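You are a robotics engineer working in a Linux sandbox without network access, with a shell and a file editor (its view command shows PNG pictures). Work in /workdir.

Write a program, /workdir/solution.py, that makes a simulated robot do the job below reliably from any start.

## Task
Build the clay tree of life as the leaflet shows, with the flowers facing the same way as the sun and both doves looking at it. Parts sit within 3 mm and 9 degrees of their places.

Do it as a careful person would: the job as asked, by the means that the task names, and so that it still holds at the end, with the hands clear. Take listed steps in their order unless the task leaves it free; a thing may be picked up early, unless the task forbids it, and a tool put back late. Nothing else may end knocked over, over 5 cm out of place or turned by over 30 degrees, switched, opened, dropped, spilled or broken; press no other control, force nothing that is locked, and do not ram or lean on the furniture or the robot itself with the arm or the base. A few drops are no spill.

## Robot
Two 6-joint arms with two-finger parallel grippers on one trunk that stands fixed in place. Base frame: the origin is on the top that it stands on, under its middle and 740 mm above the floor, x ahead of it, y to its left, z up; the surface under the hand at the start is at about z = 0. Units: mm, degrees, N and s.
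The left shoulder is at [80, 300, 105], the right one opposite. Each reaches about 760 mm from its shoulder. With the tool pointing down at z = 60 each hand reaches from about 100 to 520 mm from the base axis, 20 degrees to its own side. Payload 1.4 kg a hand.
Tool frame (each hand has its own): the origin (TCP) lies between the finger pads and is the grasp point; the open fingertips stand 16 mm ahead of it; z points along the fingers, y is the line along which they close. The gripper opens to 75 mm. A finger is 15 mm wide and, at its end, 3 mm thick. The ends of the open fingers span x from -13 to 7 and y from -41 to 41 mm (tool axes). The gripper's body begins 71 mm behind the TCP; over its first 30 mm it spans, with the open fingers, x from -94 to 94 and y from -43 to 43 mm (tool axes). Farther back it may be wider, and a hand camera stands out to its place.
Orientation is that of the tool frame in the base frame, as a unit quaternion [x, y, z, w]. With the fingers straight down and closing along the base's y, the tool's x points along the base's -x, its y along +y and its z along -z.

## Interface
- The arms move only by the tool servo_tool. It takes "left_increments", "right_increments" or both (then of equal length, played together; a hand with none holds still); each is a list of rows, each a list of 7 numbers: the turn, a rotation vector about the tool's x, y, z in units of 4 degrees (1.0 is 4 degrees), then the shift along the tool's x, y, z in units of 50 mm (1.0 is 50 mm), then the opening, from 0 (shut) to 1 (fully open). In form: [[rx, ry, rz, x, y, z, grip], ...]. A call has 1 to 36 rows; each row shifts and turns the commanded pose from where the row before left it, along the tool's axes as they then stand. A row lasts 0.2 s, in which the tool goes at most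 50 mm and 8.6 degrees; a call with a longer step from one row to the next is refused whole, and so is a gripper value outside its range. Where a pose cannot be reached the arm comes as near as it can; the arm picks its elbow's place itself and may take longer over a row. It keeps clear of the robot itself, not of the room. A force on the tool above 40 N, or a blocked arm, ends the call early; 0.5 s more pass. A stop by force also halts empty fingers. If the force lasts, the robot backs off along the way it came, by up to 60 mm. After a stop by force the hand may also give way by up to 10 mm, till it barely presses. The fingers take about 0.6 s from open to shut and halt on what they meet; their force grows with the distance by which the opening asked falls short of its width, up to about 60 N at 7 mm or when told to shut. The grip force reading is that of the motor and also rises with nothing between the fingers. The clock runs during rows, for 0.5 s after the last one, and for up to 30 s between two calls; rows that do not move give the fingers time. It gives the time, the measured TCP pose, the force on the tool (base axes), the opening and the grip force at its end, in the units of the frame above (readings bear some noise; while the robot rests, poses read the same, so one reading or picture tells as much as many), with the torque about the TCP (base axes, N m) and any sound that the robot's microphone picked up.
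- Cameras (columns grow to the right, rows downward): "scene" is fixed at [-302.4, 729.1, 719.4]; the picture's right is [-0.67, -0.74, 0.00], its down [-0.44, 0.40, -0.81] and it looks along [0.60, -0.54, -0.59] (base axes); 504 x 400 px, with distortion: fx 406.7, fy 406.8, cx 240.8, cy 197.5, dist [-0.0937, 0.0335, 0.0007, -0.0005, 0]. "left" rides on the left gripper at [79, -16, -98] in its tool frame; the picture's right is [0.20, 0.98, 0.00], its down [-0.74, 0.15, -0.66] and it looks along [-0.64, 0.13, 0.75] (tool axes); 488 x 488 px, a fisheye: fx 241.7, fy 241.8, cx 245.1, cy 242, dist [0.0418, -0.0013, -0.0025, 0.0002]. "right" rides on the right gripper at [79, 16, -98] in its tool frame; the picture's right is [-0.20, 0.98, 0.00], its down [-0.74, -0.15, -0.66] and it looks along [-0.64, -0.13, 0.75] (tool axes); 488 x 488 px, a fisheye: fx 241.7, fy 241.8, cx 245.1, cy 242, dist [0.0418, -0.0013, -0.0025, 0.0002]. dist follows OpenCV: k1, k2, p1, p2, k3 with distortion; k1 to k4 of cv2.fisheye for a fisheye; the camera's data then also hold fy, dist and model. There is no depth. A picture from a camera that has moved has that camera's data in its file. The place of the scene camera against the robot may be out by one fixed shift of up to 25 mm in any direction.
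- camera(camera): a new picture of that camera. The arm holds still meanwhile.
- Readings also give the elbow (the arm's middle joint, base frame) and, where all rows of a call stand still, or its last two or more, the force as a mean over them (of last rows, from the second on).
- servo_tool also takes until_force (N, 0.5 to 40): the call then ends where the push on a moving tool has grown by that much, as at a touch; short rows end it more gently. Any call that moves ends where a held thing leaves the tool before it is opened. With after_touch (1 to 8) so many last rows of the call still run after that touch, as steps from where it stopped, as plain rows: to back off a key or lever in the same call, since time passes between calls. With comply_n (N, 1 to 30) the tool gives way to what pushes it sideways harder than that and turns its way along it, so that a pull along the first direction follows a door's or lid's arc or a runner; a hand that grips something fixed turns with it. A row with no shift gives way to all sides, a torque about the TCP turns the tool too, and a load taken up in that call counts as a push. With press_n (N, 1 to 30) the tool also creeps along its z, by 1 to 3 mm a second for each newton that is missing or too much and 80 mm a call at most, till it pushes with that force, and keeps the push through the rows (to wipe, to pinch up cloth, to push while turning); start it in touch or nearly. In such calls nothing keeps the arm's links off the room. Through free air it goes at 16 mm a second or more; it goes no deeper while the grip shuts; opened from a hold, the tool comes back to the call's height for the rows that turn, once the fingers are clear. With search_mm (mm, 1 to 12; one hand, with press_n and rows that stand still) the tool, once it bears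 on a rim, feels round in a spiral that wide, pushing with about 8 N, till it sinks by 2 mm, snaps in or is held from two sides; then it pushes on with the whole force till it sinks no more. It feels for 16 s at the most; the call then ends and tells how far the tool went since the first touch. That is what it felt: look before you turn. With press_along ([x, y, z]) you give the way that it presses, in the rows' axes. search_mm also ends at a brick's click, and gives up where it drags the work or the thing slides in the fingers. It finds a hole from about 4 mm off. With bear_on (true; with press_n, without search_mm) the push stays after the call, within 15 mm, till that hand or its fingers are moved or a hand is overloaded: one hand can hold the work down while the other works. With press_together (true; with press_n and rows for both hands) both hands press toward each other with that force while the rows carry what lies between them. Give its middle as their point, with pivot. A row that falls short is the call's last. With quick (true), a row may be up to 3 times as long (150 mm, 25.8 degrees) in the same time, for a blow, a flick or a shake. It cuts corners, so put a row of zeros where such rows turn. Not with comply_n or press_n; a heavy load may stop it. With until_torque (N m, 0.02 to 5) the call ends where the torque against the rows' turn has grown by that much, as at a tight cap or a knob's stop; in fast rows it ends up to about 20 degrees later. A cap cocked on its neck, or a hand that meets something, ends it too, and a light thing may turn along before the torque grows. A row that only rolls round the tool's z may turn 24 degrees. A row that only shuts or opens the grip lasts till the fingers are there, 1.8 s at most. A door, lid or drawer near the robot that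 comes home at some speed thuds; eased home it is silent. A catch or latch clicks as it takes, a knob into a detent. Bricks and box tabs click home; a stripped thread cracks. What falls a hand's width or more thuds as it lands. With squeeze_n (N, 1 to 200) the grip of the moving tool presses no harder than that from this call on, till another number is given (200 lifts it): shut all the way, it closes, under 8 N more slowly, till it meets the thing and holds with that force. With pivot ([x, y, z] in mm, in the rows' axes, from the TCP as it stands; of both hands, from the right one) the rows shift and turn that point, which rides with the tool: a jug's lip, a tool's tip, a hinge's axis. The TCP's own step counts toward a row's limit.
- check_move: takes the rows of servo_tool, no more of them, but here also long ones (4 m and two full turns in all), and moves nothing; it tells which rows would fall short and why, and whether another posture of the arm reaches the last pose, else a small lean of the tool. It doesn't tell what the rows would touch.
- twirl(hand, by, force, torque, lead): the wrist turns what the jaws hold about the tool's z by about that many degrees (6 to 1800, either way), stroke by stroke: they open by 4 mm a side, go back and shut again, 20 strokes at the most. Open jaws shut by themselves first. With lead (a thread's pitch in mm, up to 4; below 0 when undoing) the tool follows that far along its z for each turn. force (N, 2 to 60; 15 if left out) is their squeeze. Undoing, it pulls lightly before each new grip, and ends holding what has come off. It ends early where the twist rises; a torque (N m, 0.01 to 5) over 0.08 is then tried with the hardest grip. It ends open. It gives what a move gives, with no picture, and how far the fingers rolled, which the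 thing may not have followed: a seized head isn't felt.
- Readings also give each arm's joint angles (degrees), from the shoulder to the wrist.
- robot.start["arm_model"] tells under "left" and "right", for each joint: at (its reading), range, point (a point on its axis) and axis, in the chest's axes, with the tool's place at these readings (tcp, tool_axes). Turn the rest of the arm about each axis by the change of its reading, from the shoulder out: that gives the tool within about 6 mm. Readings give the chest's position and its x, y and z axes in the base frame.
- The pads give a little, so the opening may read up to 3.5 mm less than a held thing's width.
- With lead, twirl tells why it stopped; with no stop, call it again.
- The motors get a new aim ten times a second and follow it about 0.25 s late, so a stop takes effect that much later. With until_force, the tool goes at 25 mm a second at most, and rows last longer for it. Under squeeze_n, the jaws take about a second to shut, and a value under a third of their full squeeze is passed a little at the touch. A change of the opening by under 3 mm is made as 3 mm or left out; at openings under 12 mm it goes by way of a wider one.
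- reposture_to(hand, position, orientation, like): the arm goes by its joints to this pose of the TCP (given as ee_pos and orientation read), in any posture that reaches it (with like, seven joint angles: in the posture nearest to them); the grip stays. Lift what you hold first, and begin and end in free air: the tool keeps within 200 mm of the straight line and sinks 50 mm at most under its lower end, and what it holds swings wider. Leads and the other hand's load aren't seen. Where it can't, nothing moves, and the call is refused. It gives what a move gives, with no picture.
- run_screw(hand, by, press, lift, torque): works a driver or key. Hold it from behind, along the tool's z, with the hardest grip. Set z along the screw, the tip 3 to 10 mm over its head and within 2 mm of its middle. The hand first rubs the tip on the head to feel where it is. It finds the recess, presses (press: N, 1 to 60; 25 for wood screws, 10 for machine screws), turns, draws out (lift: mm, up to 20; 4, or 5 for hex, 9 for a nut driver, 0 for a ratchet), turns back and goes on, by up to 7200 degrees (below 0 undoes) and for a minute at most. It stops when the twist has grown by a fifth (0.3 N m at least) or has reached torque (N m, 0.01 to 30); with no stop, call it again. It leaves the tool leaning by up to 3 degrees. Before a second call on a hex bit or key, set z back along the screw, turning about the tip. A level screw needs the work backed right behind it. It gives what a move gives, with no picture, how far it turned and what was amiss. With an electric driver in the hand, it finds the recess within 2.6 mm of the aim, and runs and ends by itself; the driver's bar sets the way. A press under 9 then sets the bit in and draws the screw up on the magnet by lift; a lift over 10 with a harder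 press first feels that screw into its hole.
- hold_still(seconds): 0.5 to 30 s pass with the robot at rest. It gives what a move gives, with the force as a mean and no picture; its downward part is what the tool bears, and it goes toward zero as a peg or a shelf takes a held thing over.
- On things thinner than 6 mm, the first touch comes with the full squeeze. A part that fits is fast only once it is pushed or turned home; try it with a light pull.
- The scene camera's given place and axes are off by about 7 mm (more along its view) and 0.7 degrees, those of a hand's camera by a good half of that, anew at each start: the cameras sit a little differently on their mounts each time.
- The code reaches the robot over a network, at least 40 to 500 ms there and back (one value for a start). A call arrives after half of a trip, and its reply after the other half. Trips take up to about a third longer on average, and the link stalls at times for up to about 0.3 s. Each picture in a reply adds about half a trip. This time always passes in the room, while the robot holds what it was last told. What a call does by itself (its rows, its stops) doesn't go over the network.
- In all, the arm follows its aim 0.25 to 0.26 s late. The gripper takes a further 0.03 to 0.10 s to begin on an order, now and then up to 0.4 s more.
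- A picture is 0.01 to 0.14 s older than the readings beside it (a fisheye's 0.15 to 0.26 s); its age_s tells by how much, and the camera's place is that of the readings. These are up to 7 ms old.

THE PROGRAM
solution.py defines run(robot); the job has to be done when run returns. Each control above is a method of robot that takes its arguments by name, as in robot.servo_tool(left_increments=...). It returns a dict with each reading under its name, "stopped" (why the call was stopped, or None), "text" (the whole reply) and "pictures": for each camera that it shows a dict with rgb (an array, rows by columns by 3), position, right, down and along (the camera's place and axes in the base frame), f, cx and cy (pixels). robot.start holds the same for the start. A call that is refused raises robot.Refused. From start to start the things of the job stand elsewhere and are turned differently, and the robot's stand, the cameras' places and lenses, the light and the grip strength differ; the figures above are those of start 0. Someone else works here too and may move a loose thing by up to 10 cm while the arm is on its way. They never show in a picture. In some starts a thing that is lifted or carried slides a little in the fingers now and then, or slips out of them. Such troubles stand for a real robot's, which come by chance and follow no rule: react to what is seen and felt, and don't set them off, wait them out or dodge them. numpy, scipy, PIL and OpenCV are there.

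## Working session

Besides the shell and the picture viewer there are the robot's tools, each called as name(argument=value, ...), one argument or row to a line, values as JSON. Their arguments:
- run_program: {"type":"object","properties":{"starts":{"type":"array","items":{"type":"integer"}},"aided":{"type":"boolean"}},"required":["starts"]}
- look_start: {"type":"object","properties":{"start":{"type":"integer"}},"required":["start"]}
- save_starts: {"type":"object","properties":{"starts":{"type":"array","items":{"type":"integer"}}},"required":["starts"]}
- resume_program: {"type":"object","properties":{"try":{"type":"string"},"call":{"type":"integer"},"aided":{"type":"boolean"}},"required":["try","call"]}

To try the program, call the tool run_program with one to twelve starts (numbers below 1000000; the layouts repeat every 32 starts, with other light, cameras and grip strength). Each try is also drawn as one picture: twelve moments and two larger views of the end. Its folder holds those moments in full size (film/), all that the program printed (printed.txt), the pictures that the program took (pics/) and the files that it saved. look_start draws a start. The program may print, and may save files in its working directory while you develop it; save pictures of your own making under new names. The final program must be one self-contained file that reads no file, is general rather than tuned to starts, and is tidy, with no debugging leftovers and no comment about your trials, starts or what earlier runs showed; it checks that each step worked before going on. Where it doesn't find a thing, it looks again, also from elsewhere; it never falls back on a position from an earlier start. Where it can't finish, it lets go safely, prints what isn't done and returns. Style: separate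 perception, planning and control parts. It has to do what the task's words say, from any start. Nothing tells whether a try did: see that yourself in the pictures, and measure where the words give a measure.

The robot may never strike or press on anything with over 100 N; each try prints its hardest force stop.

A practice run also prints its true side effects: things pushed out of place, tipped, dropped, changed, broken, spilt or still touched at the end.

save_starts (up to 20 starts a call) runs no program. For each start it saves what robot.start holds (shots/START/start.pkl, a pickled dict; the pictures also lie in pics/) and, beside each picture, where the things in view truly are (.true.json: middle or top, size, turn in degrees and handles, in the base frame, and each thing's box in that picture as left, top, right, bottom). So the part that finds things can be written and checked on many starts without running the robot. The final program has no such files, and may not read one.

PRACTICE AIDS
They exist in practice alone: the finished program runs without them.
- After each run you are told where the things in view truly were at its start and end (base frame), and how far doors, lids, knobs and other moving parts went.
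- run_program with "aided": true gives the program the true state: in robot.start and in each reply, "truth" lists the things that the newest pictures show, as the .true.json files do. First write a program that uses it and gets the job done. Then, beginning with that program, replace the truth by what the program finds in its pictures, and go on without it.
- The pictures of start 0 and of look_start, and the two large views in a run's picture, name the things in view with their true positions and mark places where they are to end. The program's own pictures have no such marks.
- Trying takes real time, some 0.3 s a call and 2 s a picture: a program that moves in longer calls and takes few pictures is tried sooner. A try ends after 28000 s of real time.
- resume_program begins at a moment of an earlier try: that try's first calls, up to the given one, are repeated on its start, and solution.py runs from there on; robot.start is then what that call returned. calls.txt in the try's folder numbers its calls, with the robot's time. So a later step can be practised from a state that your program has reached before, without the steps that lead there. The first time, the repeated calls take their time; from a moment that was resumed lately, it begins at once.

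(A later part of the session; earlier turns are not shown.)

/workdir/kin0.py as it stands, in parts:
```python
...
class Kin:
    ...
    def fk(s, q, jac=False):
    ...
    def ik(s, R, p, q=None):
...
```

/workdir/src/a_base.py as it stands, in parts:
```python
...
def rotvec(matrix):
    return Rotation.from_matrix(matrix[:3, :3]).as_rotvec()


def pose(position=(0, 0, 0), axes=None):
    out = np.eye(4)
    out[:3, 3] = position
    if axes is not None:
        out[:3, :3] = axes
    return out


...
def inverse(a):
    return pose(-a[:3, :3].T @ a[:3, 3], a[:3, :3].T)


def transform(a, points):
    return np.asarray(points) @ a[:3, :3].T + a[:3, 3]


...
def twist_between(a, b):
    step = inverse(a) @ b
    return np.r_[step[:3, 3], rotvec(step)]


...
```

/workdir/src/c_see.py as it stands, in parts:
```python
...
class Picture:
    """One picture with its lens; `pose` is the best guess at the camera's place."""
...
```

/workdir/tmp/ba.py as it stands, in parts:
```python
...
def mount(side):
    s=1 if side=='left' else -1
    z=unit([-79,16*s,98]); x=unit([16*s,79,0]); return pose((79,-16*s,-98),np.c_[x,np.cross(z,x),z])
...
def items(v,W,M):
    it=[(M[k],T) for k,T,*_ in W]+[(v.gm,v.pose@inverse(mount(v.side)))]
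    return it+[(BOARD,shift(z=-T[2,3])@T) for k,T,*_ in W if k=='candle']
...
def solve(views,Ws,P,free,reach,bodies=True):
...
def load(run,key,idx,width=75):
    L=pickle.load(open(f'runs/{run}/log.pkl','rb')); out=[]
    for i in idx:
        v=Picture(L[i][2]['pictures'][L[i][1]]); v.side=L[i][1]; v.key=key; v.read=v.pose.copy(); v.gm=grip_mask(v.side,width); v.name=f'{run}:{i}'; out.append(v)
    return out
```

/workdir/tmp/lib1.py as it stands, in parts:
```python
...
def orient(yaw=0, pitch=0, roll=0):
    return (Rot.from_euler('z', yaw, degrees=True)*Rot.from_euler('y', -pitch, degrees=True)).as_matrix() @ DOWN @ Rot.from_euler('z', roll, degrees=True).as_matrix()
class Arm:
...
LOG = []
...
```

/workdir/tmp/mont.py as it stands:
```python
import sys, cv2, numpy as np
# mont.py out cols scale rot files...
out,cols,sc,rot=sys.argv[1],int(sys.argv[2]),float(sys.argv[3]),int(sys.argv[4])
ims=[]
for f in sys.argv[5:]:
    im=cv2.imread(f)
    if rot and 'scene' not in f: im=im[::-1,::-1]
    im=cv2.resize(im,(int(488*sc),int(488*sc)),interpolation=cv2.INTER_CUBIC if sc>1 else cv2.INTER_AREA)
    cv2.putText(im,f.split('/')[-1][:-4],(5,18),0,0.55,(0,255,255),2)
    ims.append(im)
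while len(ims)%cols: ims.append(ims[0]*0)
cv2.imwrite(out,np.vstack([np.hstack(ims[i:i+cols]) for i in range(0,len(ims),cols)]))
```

View /workdir/tmp/o.png

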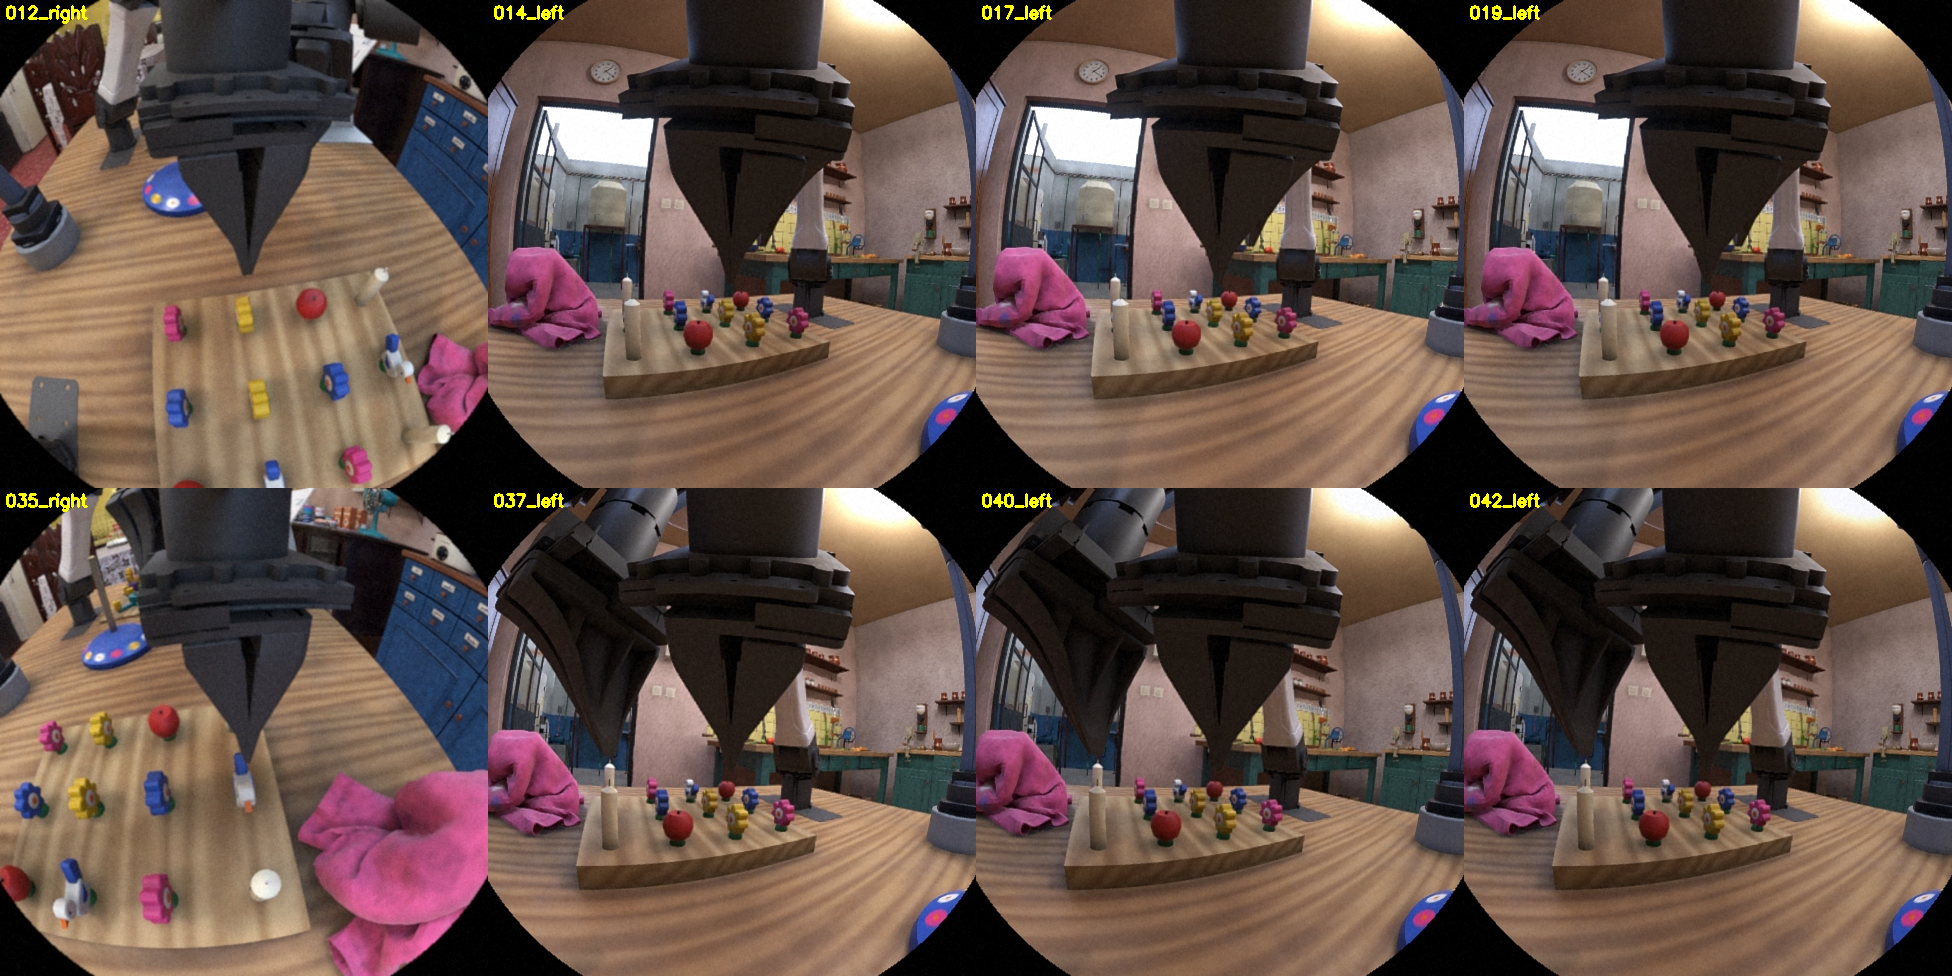

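```bash
cd /workdir && head -32 runs/009_start1/printed.txt | cut -c1-130; python tmp/mont.py tmp/o.png 4 1 1 $(ls runs/009_start1/pics/*.png | sed -n '5,12p')
```

```text
left cmd [300. 220. 200.] err [ 1.7 -0.4 -0.6] rot [ 0.2 -0.1  0.3] F [0.6, -0.4, -0.2] None
right cmd [ 400. -160.  200.] err [-0.4  0.3 -1.5] rot [-0.3  0.3 -0.6] F [1.3, 0.1, 1.6] None
right cmd [350.9  52.3 122.5] err [ 1.2 -0.2 -0.9] rot [-0.1 -0.1 -0.4] F [-2.7, -1.1, -0.8] None
[]
left cmd [225. 125. 170.] err [-0.5  0.2 -0.7] rot [-0.2 -0.5 -0.3] F [-1.1, 0.5, -0.4] None
left cmd [225. 125. 160.] err [-1.1  0.1 -0.7] rot [ 0.1 -0.  -0.3] F [0.6, -0.4, 1.8] None
[]
left cmd [225. 122. 160.] err [-1.2  1.3 -0.8] rot [ 0.1 -0.  -0.3] F [-1.6, 0.9, -1.3] None
left cmd [225. 119. 160.] err [-2.3  1.7 -0.4] rot [ 0.1 -0.  -0.3] F [-2.4, 0.7, -1.1] None
left cmd [225. 116. 160.] err [-2.2  0.7 -1.2] rot [ 0.1 -0.  -0.3] F [-1.0, 1.5, -1.2] None
[]
left cmd [225. 113. 160.] err [-1.5  0.2 -0.2] rot [ 0.  -0.1 -0.3] F [-1.0, 1.5, -0.6] None
left cmd [225. 110. 160.] err [-1.2  1.8 -0.3] rot [ 0.2 -0.2 -0.6] F [-0.7, 1.9, -0.6] None
left cmd [225. 107. 160.] err [-1.3  4.7 -0.1] rot [ 1.  -0.3 -0.7] F [-0.2, 3.8, -0.6] None
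[]
left cmd [225. 104. 160.] err [-1.5  7.7 -0.1] rot [ 1.6 -0.2 -0.9] F [0.1, 3.8, 2.1] None
left cmd [225. 101. 160.] err [-1.7 10.6  0.2] rot [ 2.6 -0.5 -1. ] F [1.3, 5.3, 2.7] None
left cmd [225.  98. 160.] err [-1.9 13.2  0.4] rot [ 2.9 -0.5 -1.1] F [2.2, 5.6, 3.1] None
[]
left cmd [225.  95. 160.] err [-2.3 13.7  1.2] rot [ 3.3 -0.1 -1.1] F [1.1, 5.3, 1.1] None
left cmd [225.  92. 160.] err [-2.8 14.9  1. ] rot [ 3.3 -0.2 -1.1] F [0.6, 5.2, 3.9] None
left cmd [225.  89. 160.] err [-3.2 17.   1.4] rot [ 3.8 -0.1 -1.5] F [1.9, 5.8, 4.6] None
[]
left cmd [225. 135. 160.] err [ 1.2  1.3 -0.9] rot [ 0.3 -0.3  0. ] F [1.0, -0.6, 1.1] None
[]
left cmd [225. 200. 160.] err [ 2.2  1.9 -0.9] rot [ 0.3 -0.5  0.1] F [0.9, 0.5, 1.2] None
left cmd [300. 200.  40.] err [-1.3  2.5 -0.5] rot [ 0.3 -0.3  0.1] F [-0.4, -0.7, 0.9] None
left cmd [300. 200.  37.] err [-1.1  2.1 -0.1] rot [ 0.3 -0.3  0.1] F [0.7, -0.6, 0.1] None
left cmd [300. 200.  34.] err [-1.5  2.3  0. ] rot [ 0.3 -0.2  0.1] F [-0.1, 0.0, 0.7] None
left cmd [300. 200.  31.] err [-0.7  1.3 -0.2] rot [ 0.3 -0.2  0. ] F [-0.3, -0.4, 0.0] None
left cmd [300. 200.  28.] err [-0.5  1.6 -0.1] rot [ 0.3 -0.2  0. ] F [0.4, 0.5, 0.6] None
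left cmd [300. 200.  25.] err [-0.6  1.6 -0.4] rot [ 0.3 -0.2  0. ] F [1.3, 0.3, 0.9] None
```

View /workdir/tmp/o.png

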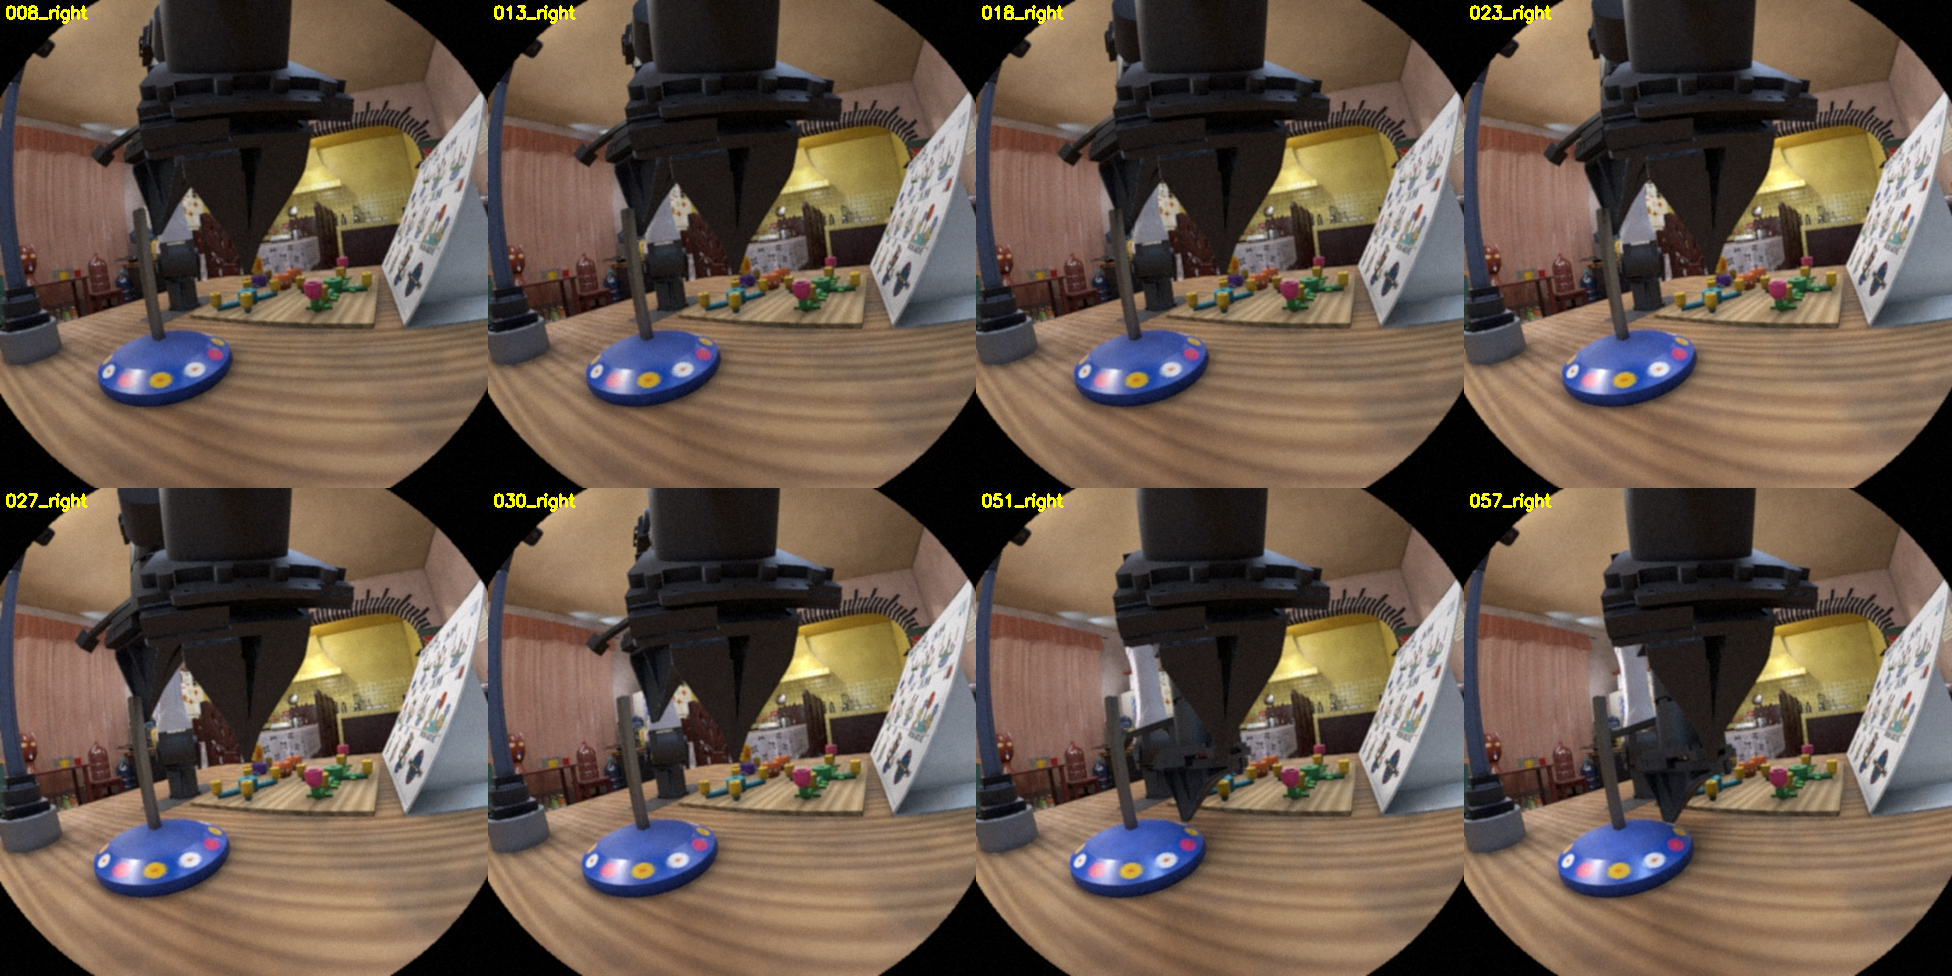

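```bash
cd /workdir && cat > tmp/sol_peg.py <<'EOF'
def run(robot):
    tr = robot.start['truth']
    get = lambda n, k=0: [t for t in tr if t['name'] == n][k]
    A = Arm(robot, 'right'); L = Arm(robot, 'left')
    def sn(cam, tag):
        r = robot.camera(camera=cam); LOG.append((tag, cam, r, robot_last[0])); pickle.dump(LOG, open('log.pkl', 'wb'))
    robot_last = [robot.start]
    def go(a, *x, **k):
        robot_last[0] = a.go(*x, **k); return robot_last[0]
    for g in (1, 0.6, 0.4, 0.2, 0):
        go(L, orient(-40, 0), [330, 200, 130], grip=g, wait=3); sn('left', 'fingers')
        go(A, orient(60, 0), [330, -130, 150], grip=g, wait=3); sn('right', 'fingers')
    R = orient(-120, 45)
    go(L, orient(-80, 20), [380, 200, 170]); go(L, R, np.array([345, 110, 130]) - R @ np.array([79., -16, -98]))
    for n, k, dz in (('pink flower', 1, 46), ('yellow flower', 1, 46), ('red clay apple', 0, 44), ('candle', 0, 68)):
        t = get(n, k); c = np.array(t['centre'])
        Rg = orient(t['yaw']+180, 25)
        c[2] = 120; go(A, Rg, c, grip=0.7); sn('right', n)
        c[2] = dz; go(A, Rg, c, step=15, wait=1); sn('right', n)
        r = go(A, Rg, c, grip=0, wait=4, squeeze_n=20); print(r['right_grip_width'], r['right_finger_force']); sn('right', n)
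        c2 = c+[0, 0, 70]; go(A, Rg, c2, step=10); sn('right', n)
        go(A, Rg, [230, -90, 125]);
        for yaw in (90, 50):
            go(A, orient(yaw, 25), [225, -10, 110], wait=1); sn('left', n)
        sn('right', n)
        go(A, Rg, [230, -90, 125]); go(A, Rg, c2); go(A, Rg, c+[0, 0, 20], step=10)
        r = go(A, Rg, c+[0, 0, 0], step=2, until_force=6); print(r['text'][:200])
        go(A, A.R, A.p, grip=0.6, wait=3); go(A, Rg, c2)
EOF
cat tmp/lib1.py tmp/sol_peg.py > solution.py
```

```text
(no output)
```

run_program(
  starts=[3],
  aided=true,
)

```text
start 3: the program ran to its end; ended at 117 s after 102 calls; force stops 0; side effects: none; picture: runs/010_start3/film.png
truly, at the start (base frame, mm): green bough middle [359.0, 389.0, 32.0], turned -88.0 degrees; teal bough middle [222.0, 313.0, 26.0], turned -88.0 degrees; sun crown middle [161.0, 453.0, 48.0], turned -88.0 degrees; orange bead middle [234.0, 499.0, 25.0], turned -88.0 degrees; orange bead middle [237.0, 427.0, 25.0], turned -88.0 degrees; candle middle [387.0, -193.0, 44.0], turned -96.0 degrees; candle middle [371.0, -336.0, 44.0], turned -96.0 degrees; pink flower middle [309.0, -330.0, 34.0], turned -96.0 degrees; pink flower middle [202.0, -173.0, 34.0], turned -96.0 degrees; red clay apple middle [325.0, -186.0, 31.0], turned -96.0 degrees; red clay apple middle [186.0, -316.0, 31.0], turned -96.0 degrees; yellow flower middle [256.0, -251.0, 34.0], turned -96.0 degrees; yellow flower middle [263.0, -180.0, 34.0], turned -96.0 degrees; blue flower middle [194.0, -244.0, 34.0], turned -96.0 degrees; blue flower middle [317.0, -258.0, 34.0], turned -96.0 degrees; white dove middle [379.0, -265.0, 32.0], turned -96.0 degrees
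truly, at the end (base frame, mm): green bough middle [359.0, 389.0, 32.0], turned -88.0 degrees; teal bough middle [222.0, 313.0, 26.0], turned -88.0 degrees; sun crown middle [161.0, 453.0, 48.0], turned -88.0 degrees; orange bead middle [234.0, 499.0, 25.0], turned -88.0 degrees; orange bead middle [237.0, 427.0, 25.0], turned -88.0 degrees; candle middle [386.0, -193.0, 44.0], turned -96.0 degrees; candle middle [371.0, -336.0, 44.0], turned -96.0 degrees; pink flower middle [309.0, -329.0, 34.0], turned -96.0 degrees; pink flower middle [201.0, -173.0, 34.0], turned -96.0 degrees; red clay apple middle [324.0, -187.0, 31.0], turned -96.0 degrees; red clay apple middle [186.0, -316.0, 31.0], turned -96.0 degrees; yellow flower middle [255.0, -251.0, 34.0], turned -96.0 degrees; yellow flower middle [263.0, -179.0, 34.0], turned -97.0 degrees; blue flower middle [194.0, -244.0, 34.0], turned -96.0 degrees; blue flower middle [317.0, -258.0, 34.0], turned -96.0 degrees; white dove middle [379.0, -265.0, 32.0], turned -96.0 degrees
one
right cmd [230. -90. 125.] err [-0.5 -1.2 -0.9] rot [-0.3  0.3  0.1] F [0.0, 0.3, -0.9] None
right cmd [225. -10. 110.] err [-1.6 -4.5 -0.8] rot [-0.5  0.4 -0.1] F [-1.4, -1.3, -1.3] None
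right cmd [225. -10. 110.] err [-9.9 12.5  1.7] rot [2.7 1.8 5.4] F [-5.5, 5.1, -1.4] None
right cmd [230. -90. 125.] err [ 0.4  0.2 -0.1] rot [ 0.2 -0.1 -0.2] F [1.1, 1.4, 0.2] None
right cmd [ 325. -186.  114.] err [ 1.5 -1.2  0.1] rot [-0.1 -0.3 -0.3] F [-0.7, 0.7, -1.6] None
right cmd [ 325. -186.   64.] err [-0.4 -1.8  1. ] rot [-0.2  0.  -0.3] F [0.1, 0.0, 0.1] None
right cmd [ 325. -186.   44.] err [-0.2 -0.4  1. ] rot [ 0.   0.  -0.1] F [0.2, 0.3, 0.8] None
time: 90.0
left_ee_pos: [296.3, -8.0, 117.3]
left_orientation: [0.798, 0.463, -0.333, 0.193]
left_ft_force: [1.1, 0.3, -0.1]
left_moment: [0.0, 0.03, 0.03]
left_grip_width: 0.0
left_finger_force: 39.9
right cmd [ 325. -186.   44.] err [-1.  -0.1 -0.4] rot [-0.   0.3 -0. ] F [-0.6, 0.7, 0.6] None
right cmd [ 325. -186.  114.] err [ 0.   0.6 -0.2] rot [ 0.   0.  -0.1] F [-0.5, 0.5, -0.9] None
right cmd [ 387. -193.  120.] err [-0.7  0.1 -0.4] rot [-0.2 -0.2 -0.3] F [-1.9, 0.6, -0.8] None
right cmd [ 387. -193.   68.] err [-0.4 -0.9  1.6] rot [-0.3 -0.1 -0.2] F [-1.2, 0.2, 0.6] None
right cmd [ 387. -193.   68.] err [0.6 0.1 1. ] rot [-0.2 -0.1  0.1] F [1.0, 0.4, 0.7] None
13.0 15.2
right cmd [ 387. -193.  138.] err [ 0.3  0.1 -1. ] rot [-0.3 -0.2  0.1] F [-1.8, -1.0, -1.3] None
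right cmd [230. -90. 125.] err [ 0.4 -0.8  0.5] rot [-0.3  0.1  0.2] F [2.2, 0.9, 0.6] None
right cmd [225. -10. 110.] err [-1.4 -4.6 -0.3] rot [-1.3  0.5 -0.2] F [-0.6, -1.4, -1.6] None
right cmd [225. -10. 110.] err [-8.2 13.   1.4] rot [2.8 1.5 5.6] F [-4.7, 7.1, -1.6] None
right cmd [230. -90. 125.] err [0.9 0.8 0. ] rot [ 0.3 -0.2 -0.3] F [0.9, 0.7, 0.5] None
right cmd [ 387. -193.  138.] err [-0.5 -1.   0.2] rot [-0.1 -0.3 -0.5] F [-1.4, -0.2, -1.3] None
right cmd [ 387. -193.   88.] err [-0.8 -0.6  1. ] rot [-0.1 -0.1 -0.3] F [1.2, 0.3, 0.4] None
right cmd [ 387. -193.   68.] err [ 0.6 -0.8  1.3] rot [ 0.  -0.3 -0.3] F [-0.8, 0.4, 1.0] None
time: 114.2
left_ee_pos: [297.3, -7.4, 116.5]
left_orientation: [0.799, 0.464, -0.33, 0.192]
left_ft_force: [1.0, -0.3, 0.2]
left_moment: [0.01, -0.05, 0.02]
left_grip_width: 0.0
left_finger_force: 40
right cmd [ 387. -193.   68.] err [ 0.3 -0.8  1. ] rot [ 0.  -0.3 -0.3] F [0.5, -0.1, 0.6] None
right cmd [ 387. -193.  138.] err [ 0.6 -0.3 -2.2] rot [ 0.  -0.3 -0.1] F [-1.9, -0.2, -0.7] None
```

```bash
cd /workdir && cat > tmp/z.py <<'EOF'
import pickle,cv2,numpy as np
L=pickle.load(open('runs/010_start3/log.pkl','rb'))
ims=[]
for i in (13,14,15,16,20,21,22,23,27,28,29,30,34,35,36,37):
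    t,c,r,_=L[i]; im=r['pictures'][c]['rgb'][::-1,::-1,::-1]
    im=(255*(im/255)**0.7).astype(np.uint8)
    if c=='right': im=im[170:330,165:325]
    else: im=im[150:390,180:420]
    ims.append(cv2.resize(im,(480,480),interpolation=cv2.INTER_CUBIC))
cv2.imwrite('tmp/o.png',np.vstack([np.hstack(ims[i:i+4]) for i in range(0,16,4)]))
EOF
python tmp/z.py
```

```text
(no output)
```

View /workdir/tmp/o.png

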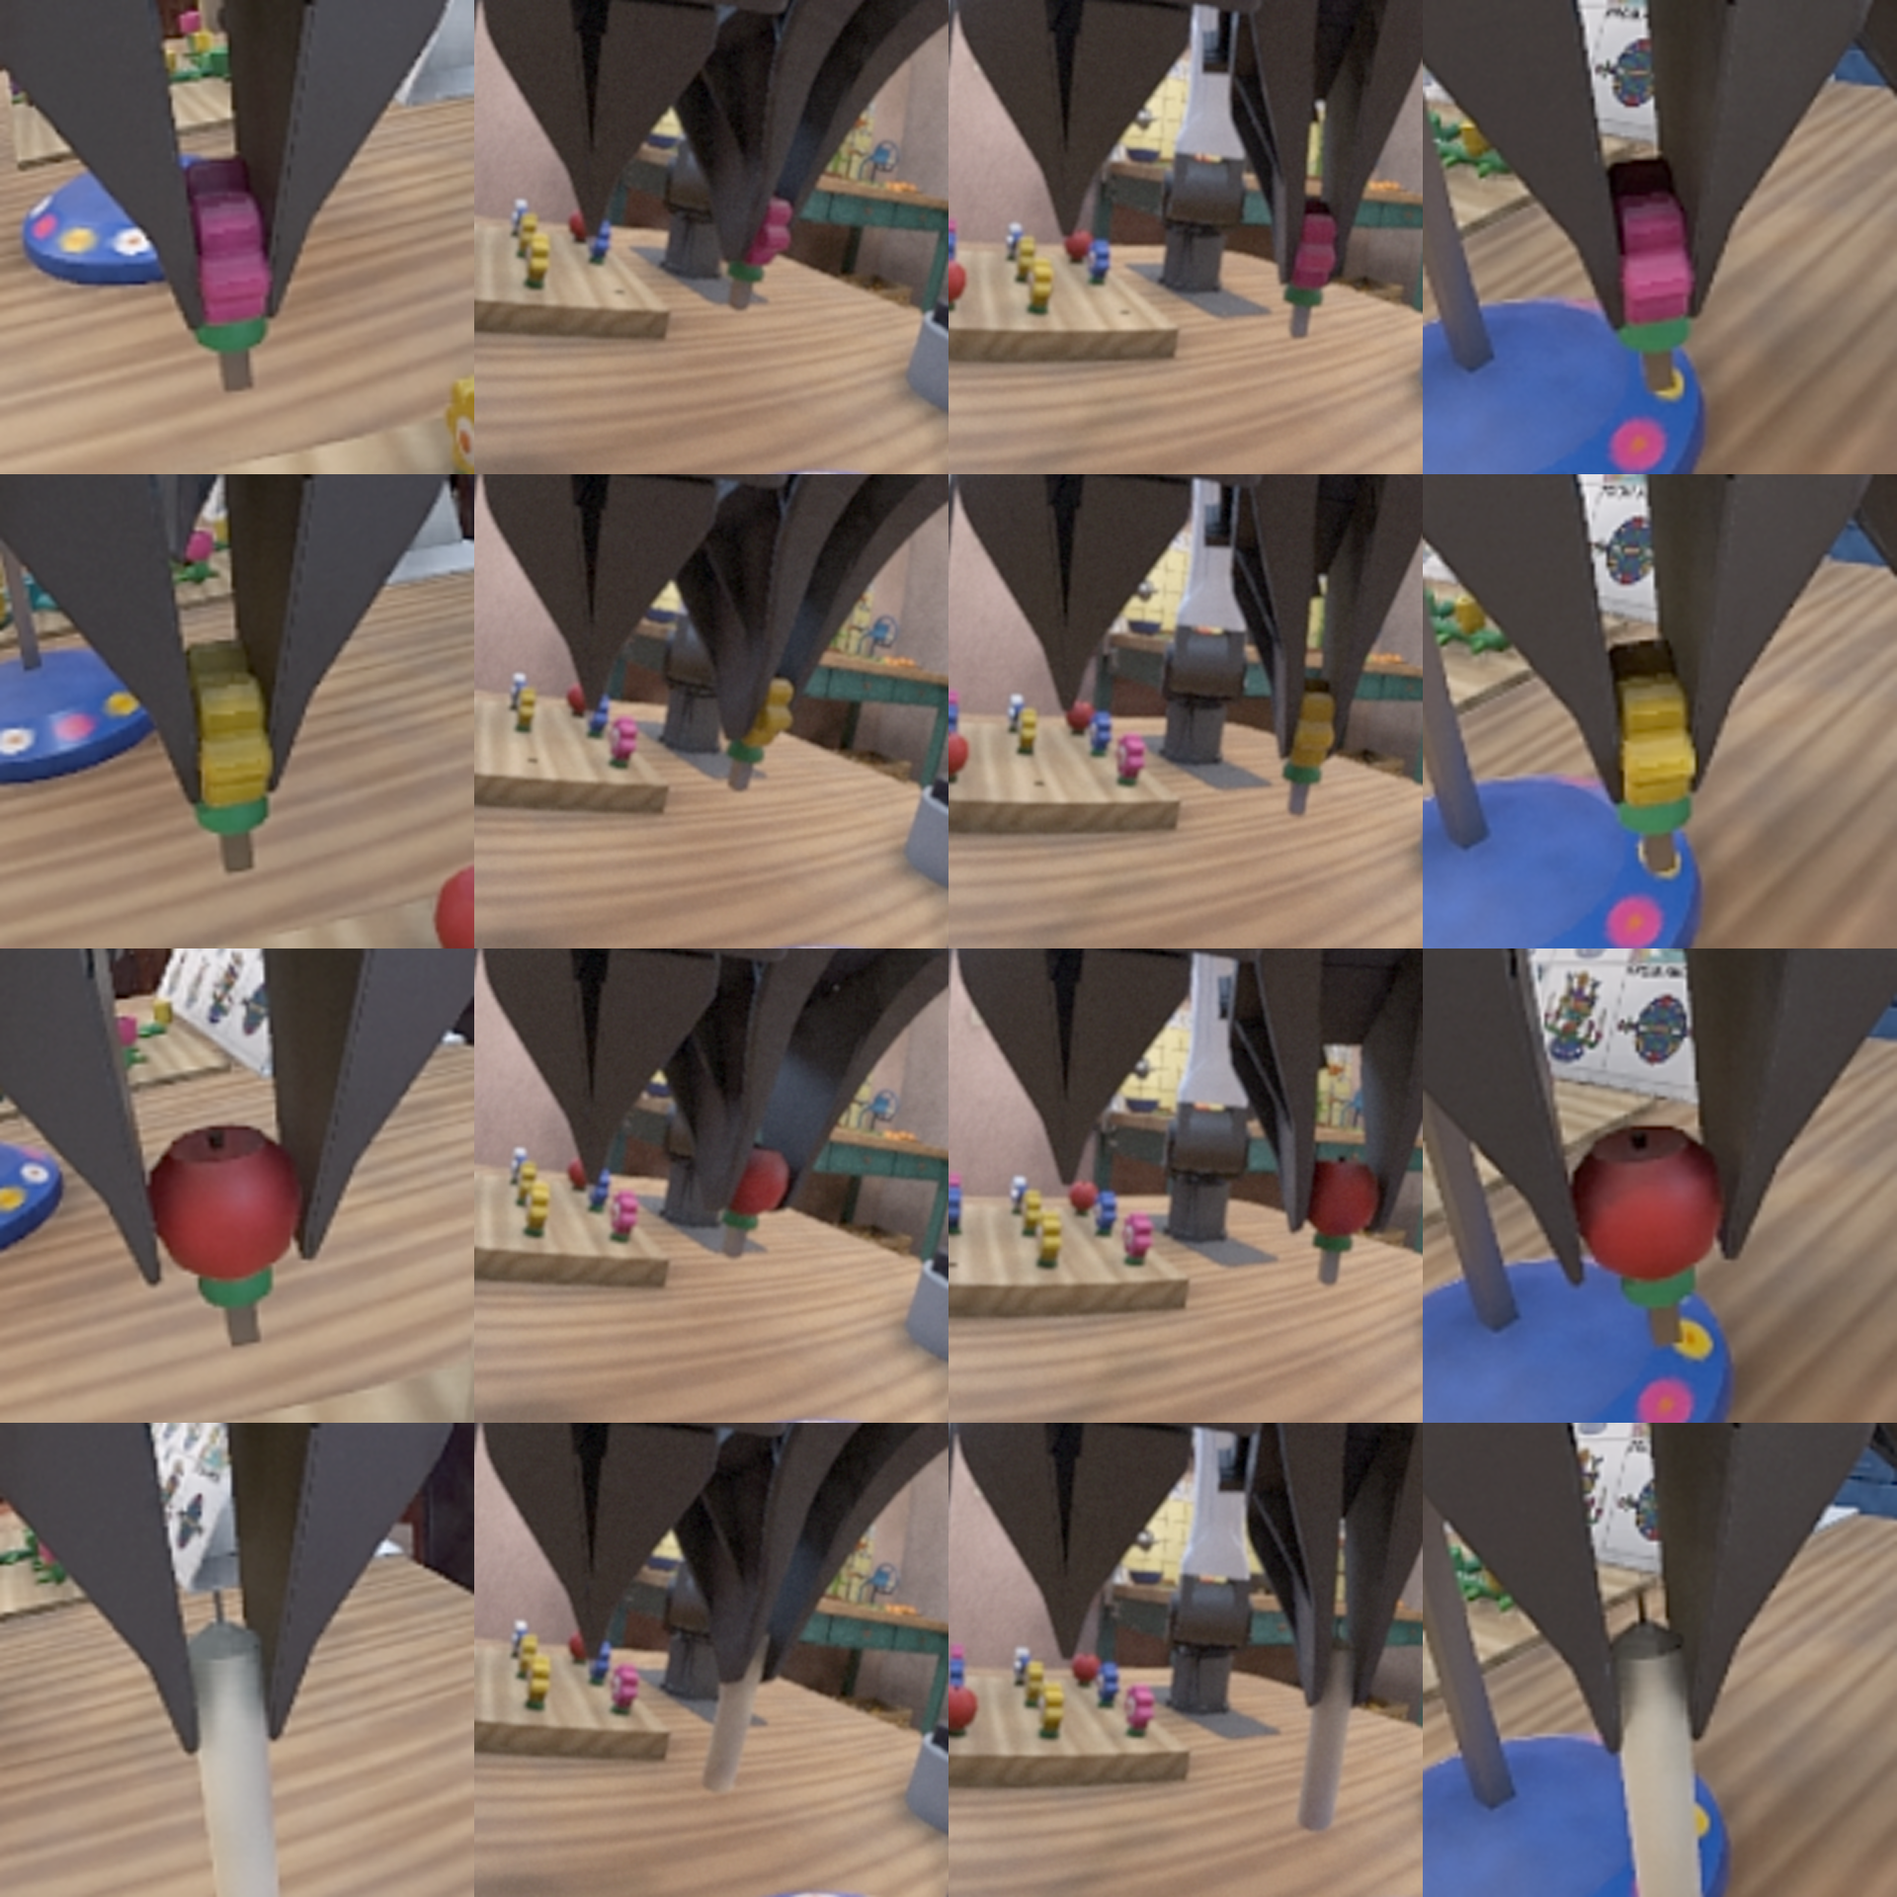

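```bash
cd /workdir && cat > tmp/e1.py <<'EOF'
exec(open('tmp/ba.py').read()); exec(open('kin0.py').read())
from scipy.optimize import least_squares
V,Ws,P=pickle.load(open('tmp/ba2_2.2.pkl','rb'))
pickle.dump(([(v.name,v.side,v.key,v.read,v.pose,len(v.res)) for v in V],Ws,P),open('tmp/ba2_small.pkl','wb'))
print(P)
st=pickle.load(open('shots/1/start.pkl','rb'))
print(st['arm_model']); print(st.keys())
EOF
python tmp/e1.py; rm tmp/ba1.pkl tmp/ba2_1.0.pkl
cat > tmp/e2.py <<'EOF'
exec(open('tmp/ba.py').read()); exec(open('kin0.py').read())
from scipy.optimize import least_squares
V,Ws,P=pickle.load(open('tmp/ba2_small.pkl','rb'))
groups={}
for name,side,key,read,true,n in V:
    if n>150: groups.setdefault((name.split(':')[0][-6:],side),[]).append((name,read,true,n))
for (run,side),vs in groups.items():
    if len(vs)<6: continue
    st=pickle.load(open(f'shots/{run[-1]}/start.pkl','rb')); K=Kin(st,side)
    pic=Picture(st['pictures'][side]); T0=pose(st[side+'_ee_pos'],Rot.from_quat(st[side+'_orientation']).as_matrix()); Mn=inverse(T0)@pic.pose
    print(run,side,len(vs),'mount',twist_between(mount(side),Mn))
    rows=[];ys=[]
    for name,read,true,n in vs:
        T=read@inverse(Mn); q,m=K.ik(T[:3,:3],T[:3,3]); R,p,J,Pj=K.fk(q,True)
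        Tt=true@inverse(Mn); y=np.r_[Tt[:3,3]-T[:3,3],rotvec(Tt[:3,:3]@T[:3,:3].T)]
        ax=J[3:].T
        mass=[(Pj[1]+Pj[2])/2,(Pj[2]+Pj[3])/2,Pj[4],transform(T,[-44,0,-110])]; mm=[1.2,1.0,0.5,0.7]; first=[1,2,3,5]
        tau=np.array([sum(m_*9.8*np.cross(c-Pj[i],[0,0,-1])@ax[i]/1000 for c,m_,f in zip(mass,mm,first) if i<=f) for i in range(6)])
        Ad=np.zeros((6,6)); Ad[:3,:3]=R; Ad[3:,3:]=R; d=Mn[:3,3]; Ad[:3,3:]=np.cross(R@d,R.T).T
        B=np.eye(6); B[:3,3:]=-np.cross(p-Pj[0],np.eye(3)).T
        rows.append((J*np.radians(1),J*tau*np.radians(1),Ad*np.r_[1,1,1,[np.radians(1)]*3],J*np.tanh(tau/0.1)*np.radians(1),B*np.r_[1,1,1,[np.radians(1)]*3],J*q*0.01)); ys.append(y)
    w=np.r_[1,1,1,[np.degrees(1)/0.4]*3]
    for use in ((0,2),(0,1,2),(0,1,2,3),(0,1,2,4),(0,1,2,4,5)):
        A=np.vstack([np.hstack([r[u] for u in use])*w[:,None] for r in rows]); y=np.concatenate([y*w for y in ys])
        sig=np.concatenate([[[2]*6,[1]*6,[3,3,3,.6,.6,.6],[.3]*6,[2,2,2,.3,.3,.3],[1]*6][u] for u in use])
        x=np.linalg.solve(A.T@A+np.diag(1/sig**2),A.T@y); r=((y-A@x).reshape(-1,6))*[1,1,1,.4,.4,.4]
        print(use,'rms',np.sqrt((r**2).mean(0)),'med',np.median(np.abs(r),0)); 
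        if len(use) in(3,5): print('    ',x.reshape(-1,6).round(2).tolist())
EOF
python tmp/e2.py
```

```text
{'foot_r': np.float64(71.96034880761982), 'foot_h': np.float64(13.548751988095283), 'foot_r2': np.float64(49.31675305952592), 'foot_top': np.float64(25.914703134547572), 'foot_r3': np.float64(18.0), 'foot_z3': np.float64(30.0), 'post': np.float64(5.0981447494697765), 'post_top': np.float64(170.19642308579054), 'post_ch': np.float64(1.5642460906904279), 'post_tip': np.float64(3.8898413240856713), 'dot_at': np.float64(60.94737680580064), 'dot_r': np.float64(7.799539660465625), 'hub_r': np.float64(17.775794265762826), 'hub_h': np.float64(25.580981452941757), 'hub_hole': np.float64(5.324713088417553), 'sock_r': np.float64(9.303623666318474), 'sock_hole': np.float64(3.2378323150008264), 'sock_h': np.float64(18.45838010972667), 'g_long': np.float64(80.20039359134661), 'g_long_z': np.float64(32.32851130685746), 'g_short': np.float64(62.16630493537919), 'g_short_z': np.float64(32.27792252535015), 'cup_y': np.float64(123.31526168390647), 'cup_z': np.float64(48.08845581974322), 'cup_r': np.float64(11.996073759073086), 'cup_in': np.float64(7.531149933850567), 'cup_h': np.float64(16.158582997497245), 'arm_r': np.float64(6.264803286558458), 'g_arm_z': np.float64(6.399191088620832), 'g_arm_z2': np.float64(6.392806394051948), 't_x': np.float64(31.134376375434876), 't_y': np.float64(52.12343513241914), 't_z': np.float64(32.55492879353085), 't_hub_h': np.float64(26.04453902812366), 't_hub_r': np.float64(17.542271907398245), 't_arm_r': np.float64(6.139031336919421), 't_arm_z': np.float64(6.632287067838723), 't_arm_z2': np.float64(6.795215393704163), 'c_y': np.float64(54.30807012511069), 'c_z': np.float64(32.64408132670833), 'c_hub_h': np.float64(25.766365028949306), 'c_hub_r': np.float64(18.047488532880053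), 'sun_z': np.float64(52.21510218967539), 'sun_reach': np.float64(21.150995354123964), 'sun_p': np.float64(3.8703680676192063), 'sun_t': np.float64(10.845031759014967), 'sun_face': np.float64(12.813186728050512), 'c_arm_z': np.float64(7.479544069909041), 'c_arm_z2': np.float64(6.515785456885694), 'bead_r': np.float64(19.657844655884123), 'bead_r1': np.float64(16.080596115053357), 'bead_r2': np.float64(19.28435129415041), 'bead_z2': np.float64(6.046157423642072), 'bead_in': np.float64(7.854439775723408), 'bead_h': np.float64(32.1228579181739), 'col_r': np.float64(7.488652495129978), 'col_h': np.float64(2.864787080589543), 'col_r2': np.float64(5.195649270452087), 'col_h2': np.float64(6.808318667049008), 'peg': np.float64(3.0), 'peg_l': np.float64(14.0), 'peg_tip': np.float64(2.0), 'fl_z': np.float64(20.89580448205506), 'fl_reach': np.float64(9.71126180378461), 'fl_p': np.float64(5.944132950412544), 'fl_t': np.float64(10.75781759451989), 'fl_w': np.float64(6.354647979344115), 'fl_o': np.float64(3.1855351456298364), 'fl_o2': np.float64(1.986484488758806), 'fl_w2': np.float64(0.8199341205124002), 'fl_ph': 0, 'ga1': np.float64(6.480915129983774), 'ga2y': np.float64(120.51837172821651), 'ga2': np.float64(12.535931571373757), 'ga3y': np.float64(123.27024677701694), 'ga3': np.float64(17.802519067113664), 'gb1': np.float64(5.358370913854471), 'ta1': np.float64(5.834908624561907), 'ca1': np.float64(5.069562764239801), 'sock_b': np.float64(2.7122127158864333), 'sock_rb': np.float64(7.305546328141717), 'ap_r0': np.float64(9.257196058181757), 'ap_z0': np.float64(7.605125729270925), 'ap_r1': np.float64(12.033232535912695), 'ap_z1': np.float64(10.344027188233067), 'ap_r2': np.float64(14.47704140588717), 'ap_z2': np.float64(18.1140830264709), 'ap_r3': np.float64(13.56331909297911), 'ap_z3':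 np.float64(26.059885845252357), 'ap_r4': np.float64(8.910287646659478), 'ap_z4': np.float64(31.268843365054412), 'can_r': np.float64(6.987284125937834), 'can_h': np.float64(67.85280062853336), 'can_h2': np.float64(73.32821272208592), 'dv_t': np.float64(10.787093987678734), 'hd_y': np.float64(-11.076537912746847), 'hd_z': np.float64(26.91546512943518), 'hd_r': np.float64(6.6239104343011155), 'b0y': np.float64(-9.602972934695265), 'b0z': np.float64(6.350660886316169), 'b1y': np.float64(-13.63196375997209), 'b1z': np.float64(12.109774965077259), 'b2y': np.float64(-14.722948878937373), 'b2z': np.float64(22.56590308632738), 'b3y': np.float64(0.9480472794011717), 'b3z': np.float64(22.022989064656592), 'b4y': np.float64(11.64274006410321), 'b4z': np.float64(21.780842578390775), 'b5y': np.float64(10.931464682437742), 'b5z': np.float64(9.350269908861595), 'b6y': np.float64(8.355140112815398), 'b6z': np.float64(6.708629304769651), 't0y': np.float64(7.048806666296176), 't0z': np.float64(21.238226762117765), 't1y': np.float64(18.014027714130343), 't1z': np.float64(33.50686477830951), 't2y': np.float64(24.195764431542077), 't2z': np.float64(24.215788097522402), 't3y': np.float64(12.5000159759729), 't3z': np.float64(13.797464579887157), 'tl_t': np.float64(8.23489421435401), 'k0y': np.float64(-17.28787610526273), 'k0z': np.float64(30.01840251669998), 'k1y': np.float64(-23.981050518224702), 'k1z': np.float64(26.934660287783817), 'k2y': np.float64(-18.7082343172634), 'k2z': np.float64(25.732427872864395)}
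{'left': {'at': [0.24, 24.82, 0.0, 72.47, 82.83, 89.63, 0.52], 'range': [[-148.0, 173.0], [-88.0, 118.0], [0.0, 0.0], [2.0, 175.0], [-88.0, 88.0], [2.0, 178.0], [-118.0, 118.0]], 'point': [[60.0, 300.0, -40.9], [80.0, 299.9, 0.0], [80.0, 299.9, 0.0], [190.8, 299.4, 239.6], [441.5, 298.4, 268.1], [480.8, 298.2, 194.0], [441.2, 298.2, 158.8]], 'axis': [[0.0, 0.0, -1.0], [0.0042, 1.0, 0.0], [0.0, 0.0, 0.0], [0.0042, 1.0, 0.0], [0.0042, 1.0, 0.0], [1.0, -0.0042, -0.002], [0.002, 0.0064, 1.0]], 'slides': [False, False, False, False, False, False, False], 'tcp': [397.0, 297.1, 27.9], 'tool_axes': [[-1.0, -0.0049, 0.0021], [-0.0049, 1.0, -0.0064], [-0.002, -0.0064, -1.0]]}, 'right': {'at': [0.24, 24.83, 0.0, 72.83, 82.1, 89.75, 0.6], 'range': [[-148.0, 173.0], [-88.0, 118.0], [0.0, 0.0], [2.0, 175.0], [-88.0, 88.0], [2.0, 178.0], [-118.0, 118.0]], 'point': [[60.0, -300.0, -40.9], [80.0, -299.9, 0.0], [80.0, -299.9, 0.0], [190.9, -299.4, 239.6], [441.7, -298.3, 266.4], [481.5, -298.2, 192.6], [442.1, -298.2, 157.1]], 'axis': [[0.0, 0.0, 1.0], [-0.0043, 1.0, 0.0], [0.0, 0.0, 0.0], [-0.0043, 1.0, 0.0], [-0.0043, 1.0, 0.0], [-1.0, -0.0043, -0.0041], [0.0041, 0.0044, -1.0]], 'slides': [False, False, False, False, False, False, False], 'tcp': [398.7, -297.4, 26.0], 'tool_axes': [[-1.0, 0.0062, -0.0041], [0.0062, 1.0, 0.0044], [0.0041, 0.0044, -1.0]]}}
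dict_keys(['stopped', 'text', 'time', 'left_ee_pos', 'left_orientation', 'left_ft_force', 'left_moment', 'left_grip_width', 'left_finger_force', 'left_joint angles', 'left_elbow', 'right_ee_pos', 'right_orientation', 'right_ft_force', 'right_moment', 'right_grip_width', 'right_finger_force', 'right_joint angles', 'right_elbow', 'chest position', 'chest axes', 'pictures', 'arm_model'])
start1 left 19 mount [ 0.21 -0.49 -0.29 -0.03  0.   -0.  ]
(0, 2) rms [2.   1.93 3.16 0.55 0.63 0.16] med [1.58 1.03 1.78 0.34 0.36 0.1 ]
(0, 1, 2) rms [1.24 1.98 1.83 0.34 0.52 0.15] med [0.71 1.22 0.77 0.1  0.4  0.1 ]
     [[-0.84, -3.6, 3.86, -2.07, -1.92, -1.92], [0.0, 0.3, -0.64, 1.5, 1.48, 0.0], [0.89, 1.34, 1.82, -0.29, -0.96, 0.05]]
(0, 1, 2, 3) rms [1.14 1.98 1.51 0.3  0.53 0.16] med [0.69 1.27 0.53 0.12 0.47 0.08]
(0, 1, 2, 4) rms [0.37 0.6  0.51 0.15 0.17 0.15] med [0.31 0.45 0.19 0.12 0.13 0.13]
(0, 1, 2, 4, 5) rms [0.4  0.59 0.51 0.15 0.14 0.15] med [0.39 0.48 0.21 0.1  0.11 0.13]
     [[-0.57, -0.78, -0.18, -1.74, -1.33, -1.73], [0.0, 0.06, 0.03, 0.1, 0.21, 0.0], [-1.12, 1.65, -0.06, -0.12, -0.56, 0.03], [-9.16, -1.08, -1.25, 0.1, -0.33, 0.01], [0.25, 0.32, -0.09, -0.85, -0.58, -0.07]]
start1 right 8 mount [ 0.86  0.44  1.26 -0.03 -0.    0.  ]
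(0, 2) rms [0.91 0.98 1.27 0.35 0.24 0.15] med [0.57 0.41 0.8  0.27 0.18 0.14]
(0, 1, 2) rms [0.82 0.87 0.91 0.22 0.24 0.16] med [0.18 0.44 0.72 0.16 0.2  0.14]
     [[-0.62, 0.74, -3.57, 1.27, -0.15, -2.92], [0.0, -0.0, 0.6, 0.63, -0.17, -0.0], [3.64, 4.64, -2.08, 0.19, 0.1, -0.61]]
(0, 1, 2, 3) rms [0.82 0.85 0.9  0.22 0.24 0.16] med [0.18 0.46 0.72 0.15 0.2  0.15]
(0, 1, 2, 4) rms [0.39 0.41 0.34 0.13 0.22 0.11] med [0.32 0.2  0.25 0.09 0.19 0.1 ]
(0, 1, 2, 4, 5) rms [0.36 0.31 0.32 0.12 0.22 0.13] med [0.36 0.19 0.22 0.08 0.19 0.14]
     [[-0.24, 0.11, -1.31, 1.07, -0.42, -2.75], [0.0, 0.05, 0.28, 0.72, -0.05, -0.0], [1.62, 2.82, -2.34, 0.12, -0.02, -0.47], [2.1, 0.74, -0.22, -0.18, -0.54, -0.01], [-0.4, -0.15, -0.02, 0.19, -0.01, 0.34]]
start3 right 29 mount [ 0.1  -0.98 -0.45 -0.03 -0.    0.  ]
(0, 2) rms [1.49 2.28 1.37 0.37 0.24 0.19] med [1.14 1.56 0.94 0.23 0.16 0.11]
(0, 1, 2) rms [1.29 2.1  0.89 0.34 0.28 0.19] med [0.91 1.46 0.74 0.18 0.15 0.15]
     [[-0.91, 1.21, -2.49, 1.02, -0.7, -0.62], [0.0, -0.03, 0.28, 0.8, 1.37, 0.0], [3.38, 0.57, -2.41, -0.32, -0.46, -0.07]]
(0, 1, 2, 3) rms [1.23 2.1  0.89 0.34 0.27 0.19] med [0.79 1.47 0.78 0.21 0.15 0.13]
(0, 1, 2, 4) rms [0.53 0.52 0.31 0.17 0.12 0.16] med [0.36 0.37 0.16 0.1  0.08 0.12]
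(0, 1, 2, 4, 5) rms [0.49 0.49 0.3  0.17 0.12 0.15] med [0.35 0.35 0.2  0.11 0.1  0.09]
     [[-0.26, 0.35, 0.02, 0.55, -0.38, -0.18], [0.0, -0.01, 0.18, 0.65, 0.13, 0.0], [2.78, 0.31, -4.49, -0.01, -0.37, -0.01], [6.61, -0.92, -0.36, 0.01, -0.46, -0.01], [-0.2, -0.01, -0.47, 0.16, -0.5, -0.16]]
```

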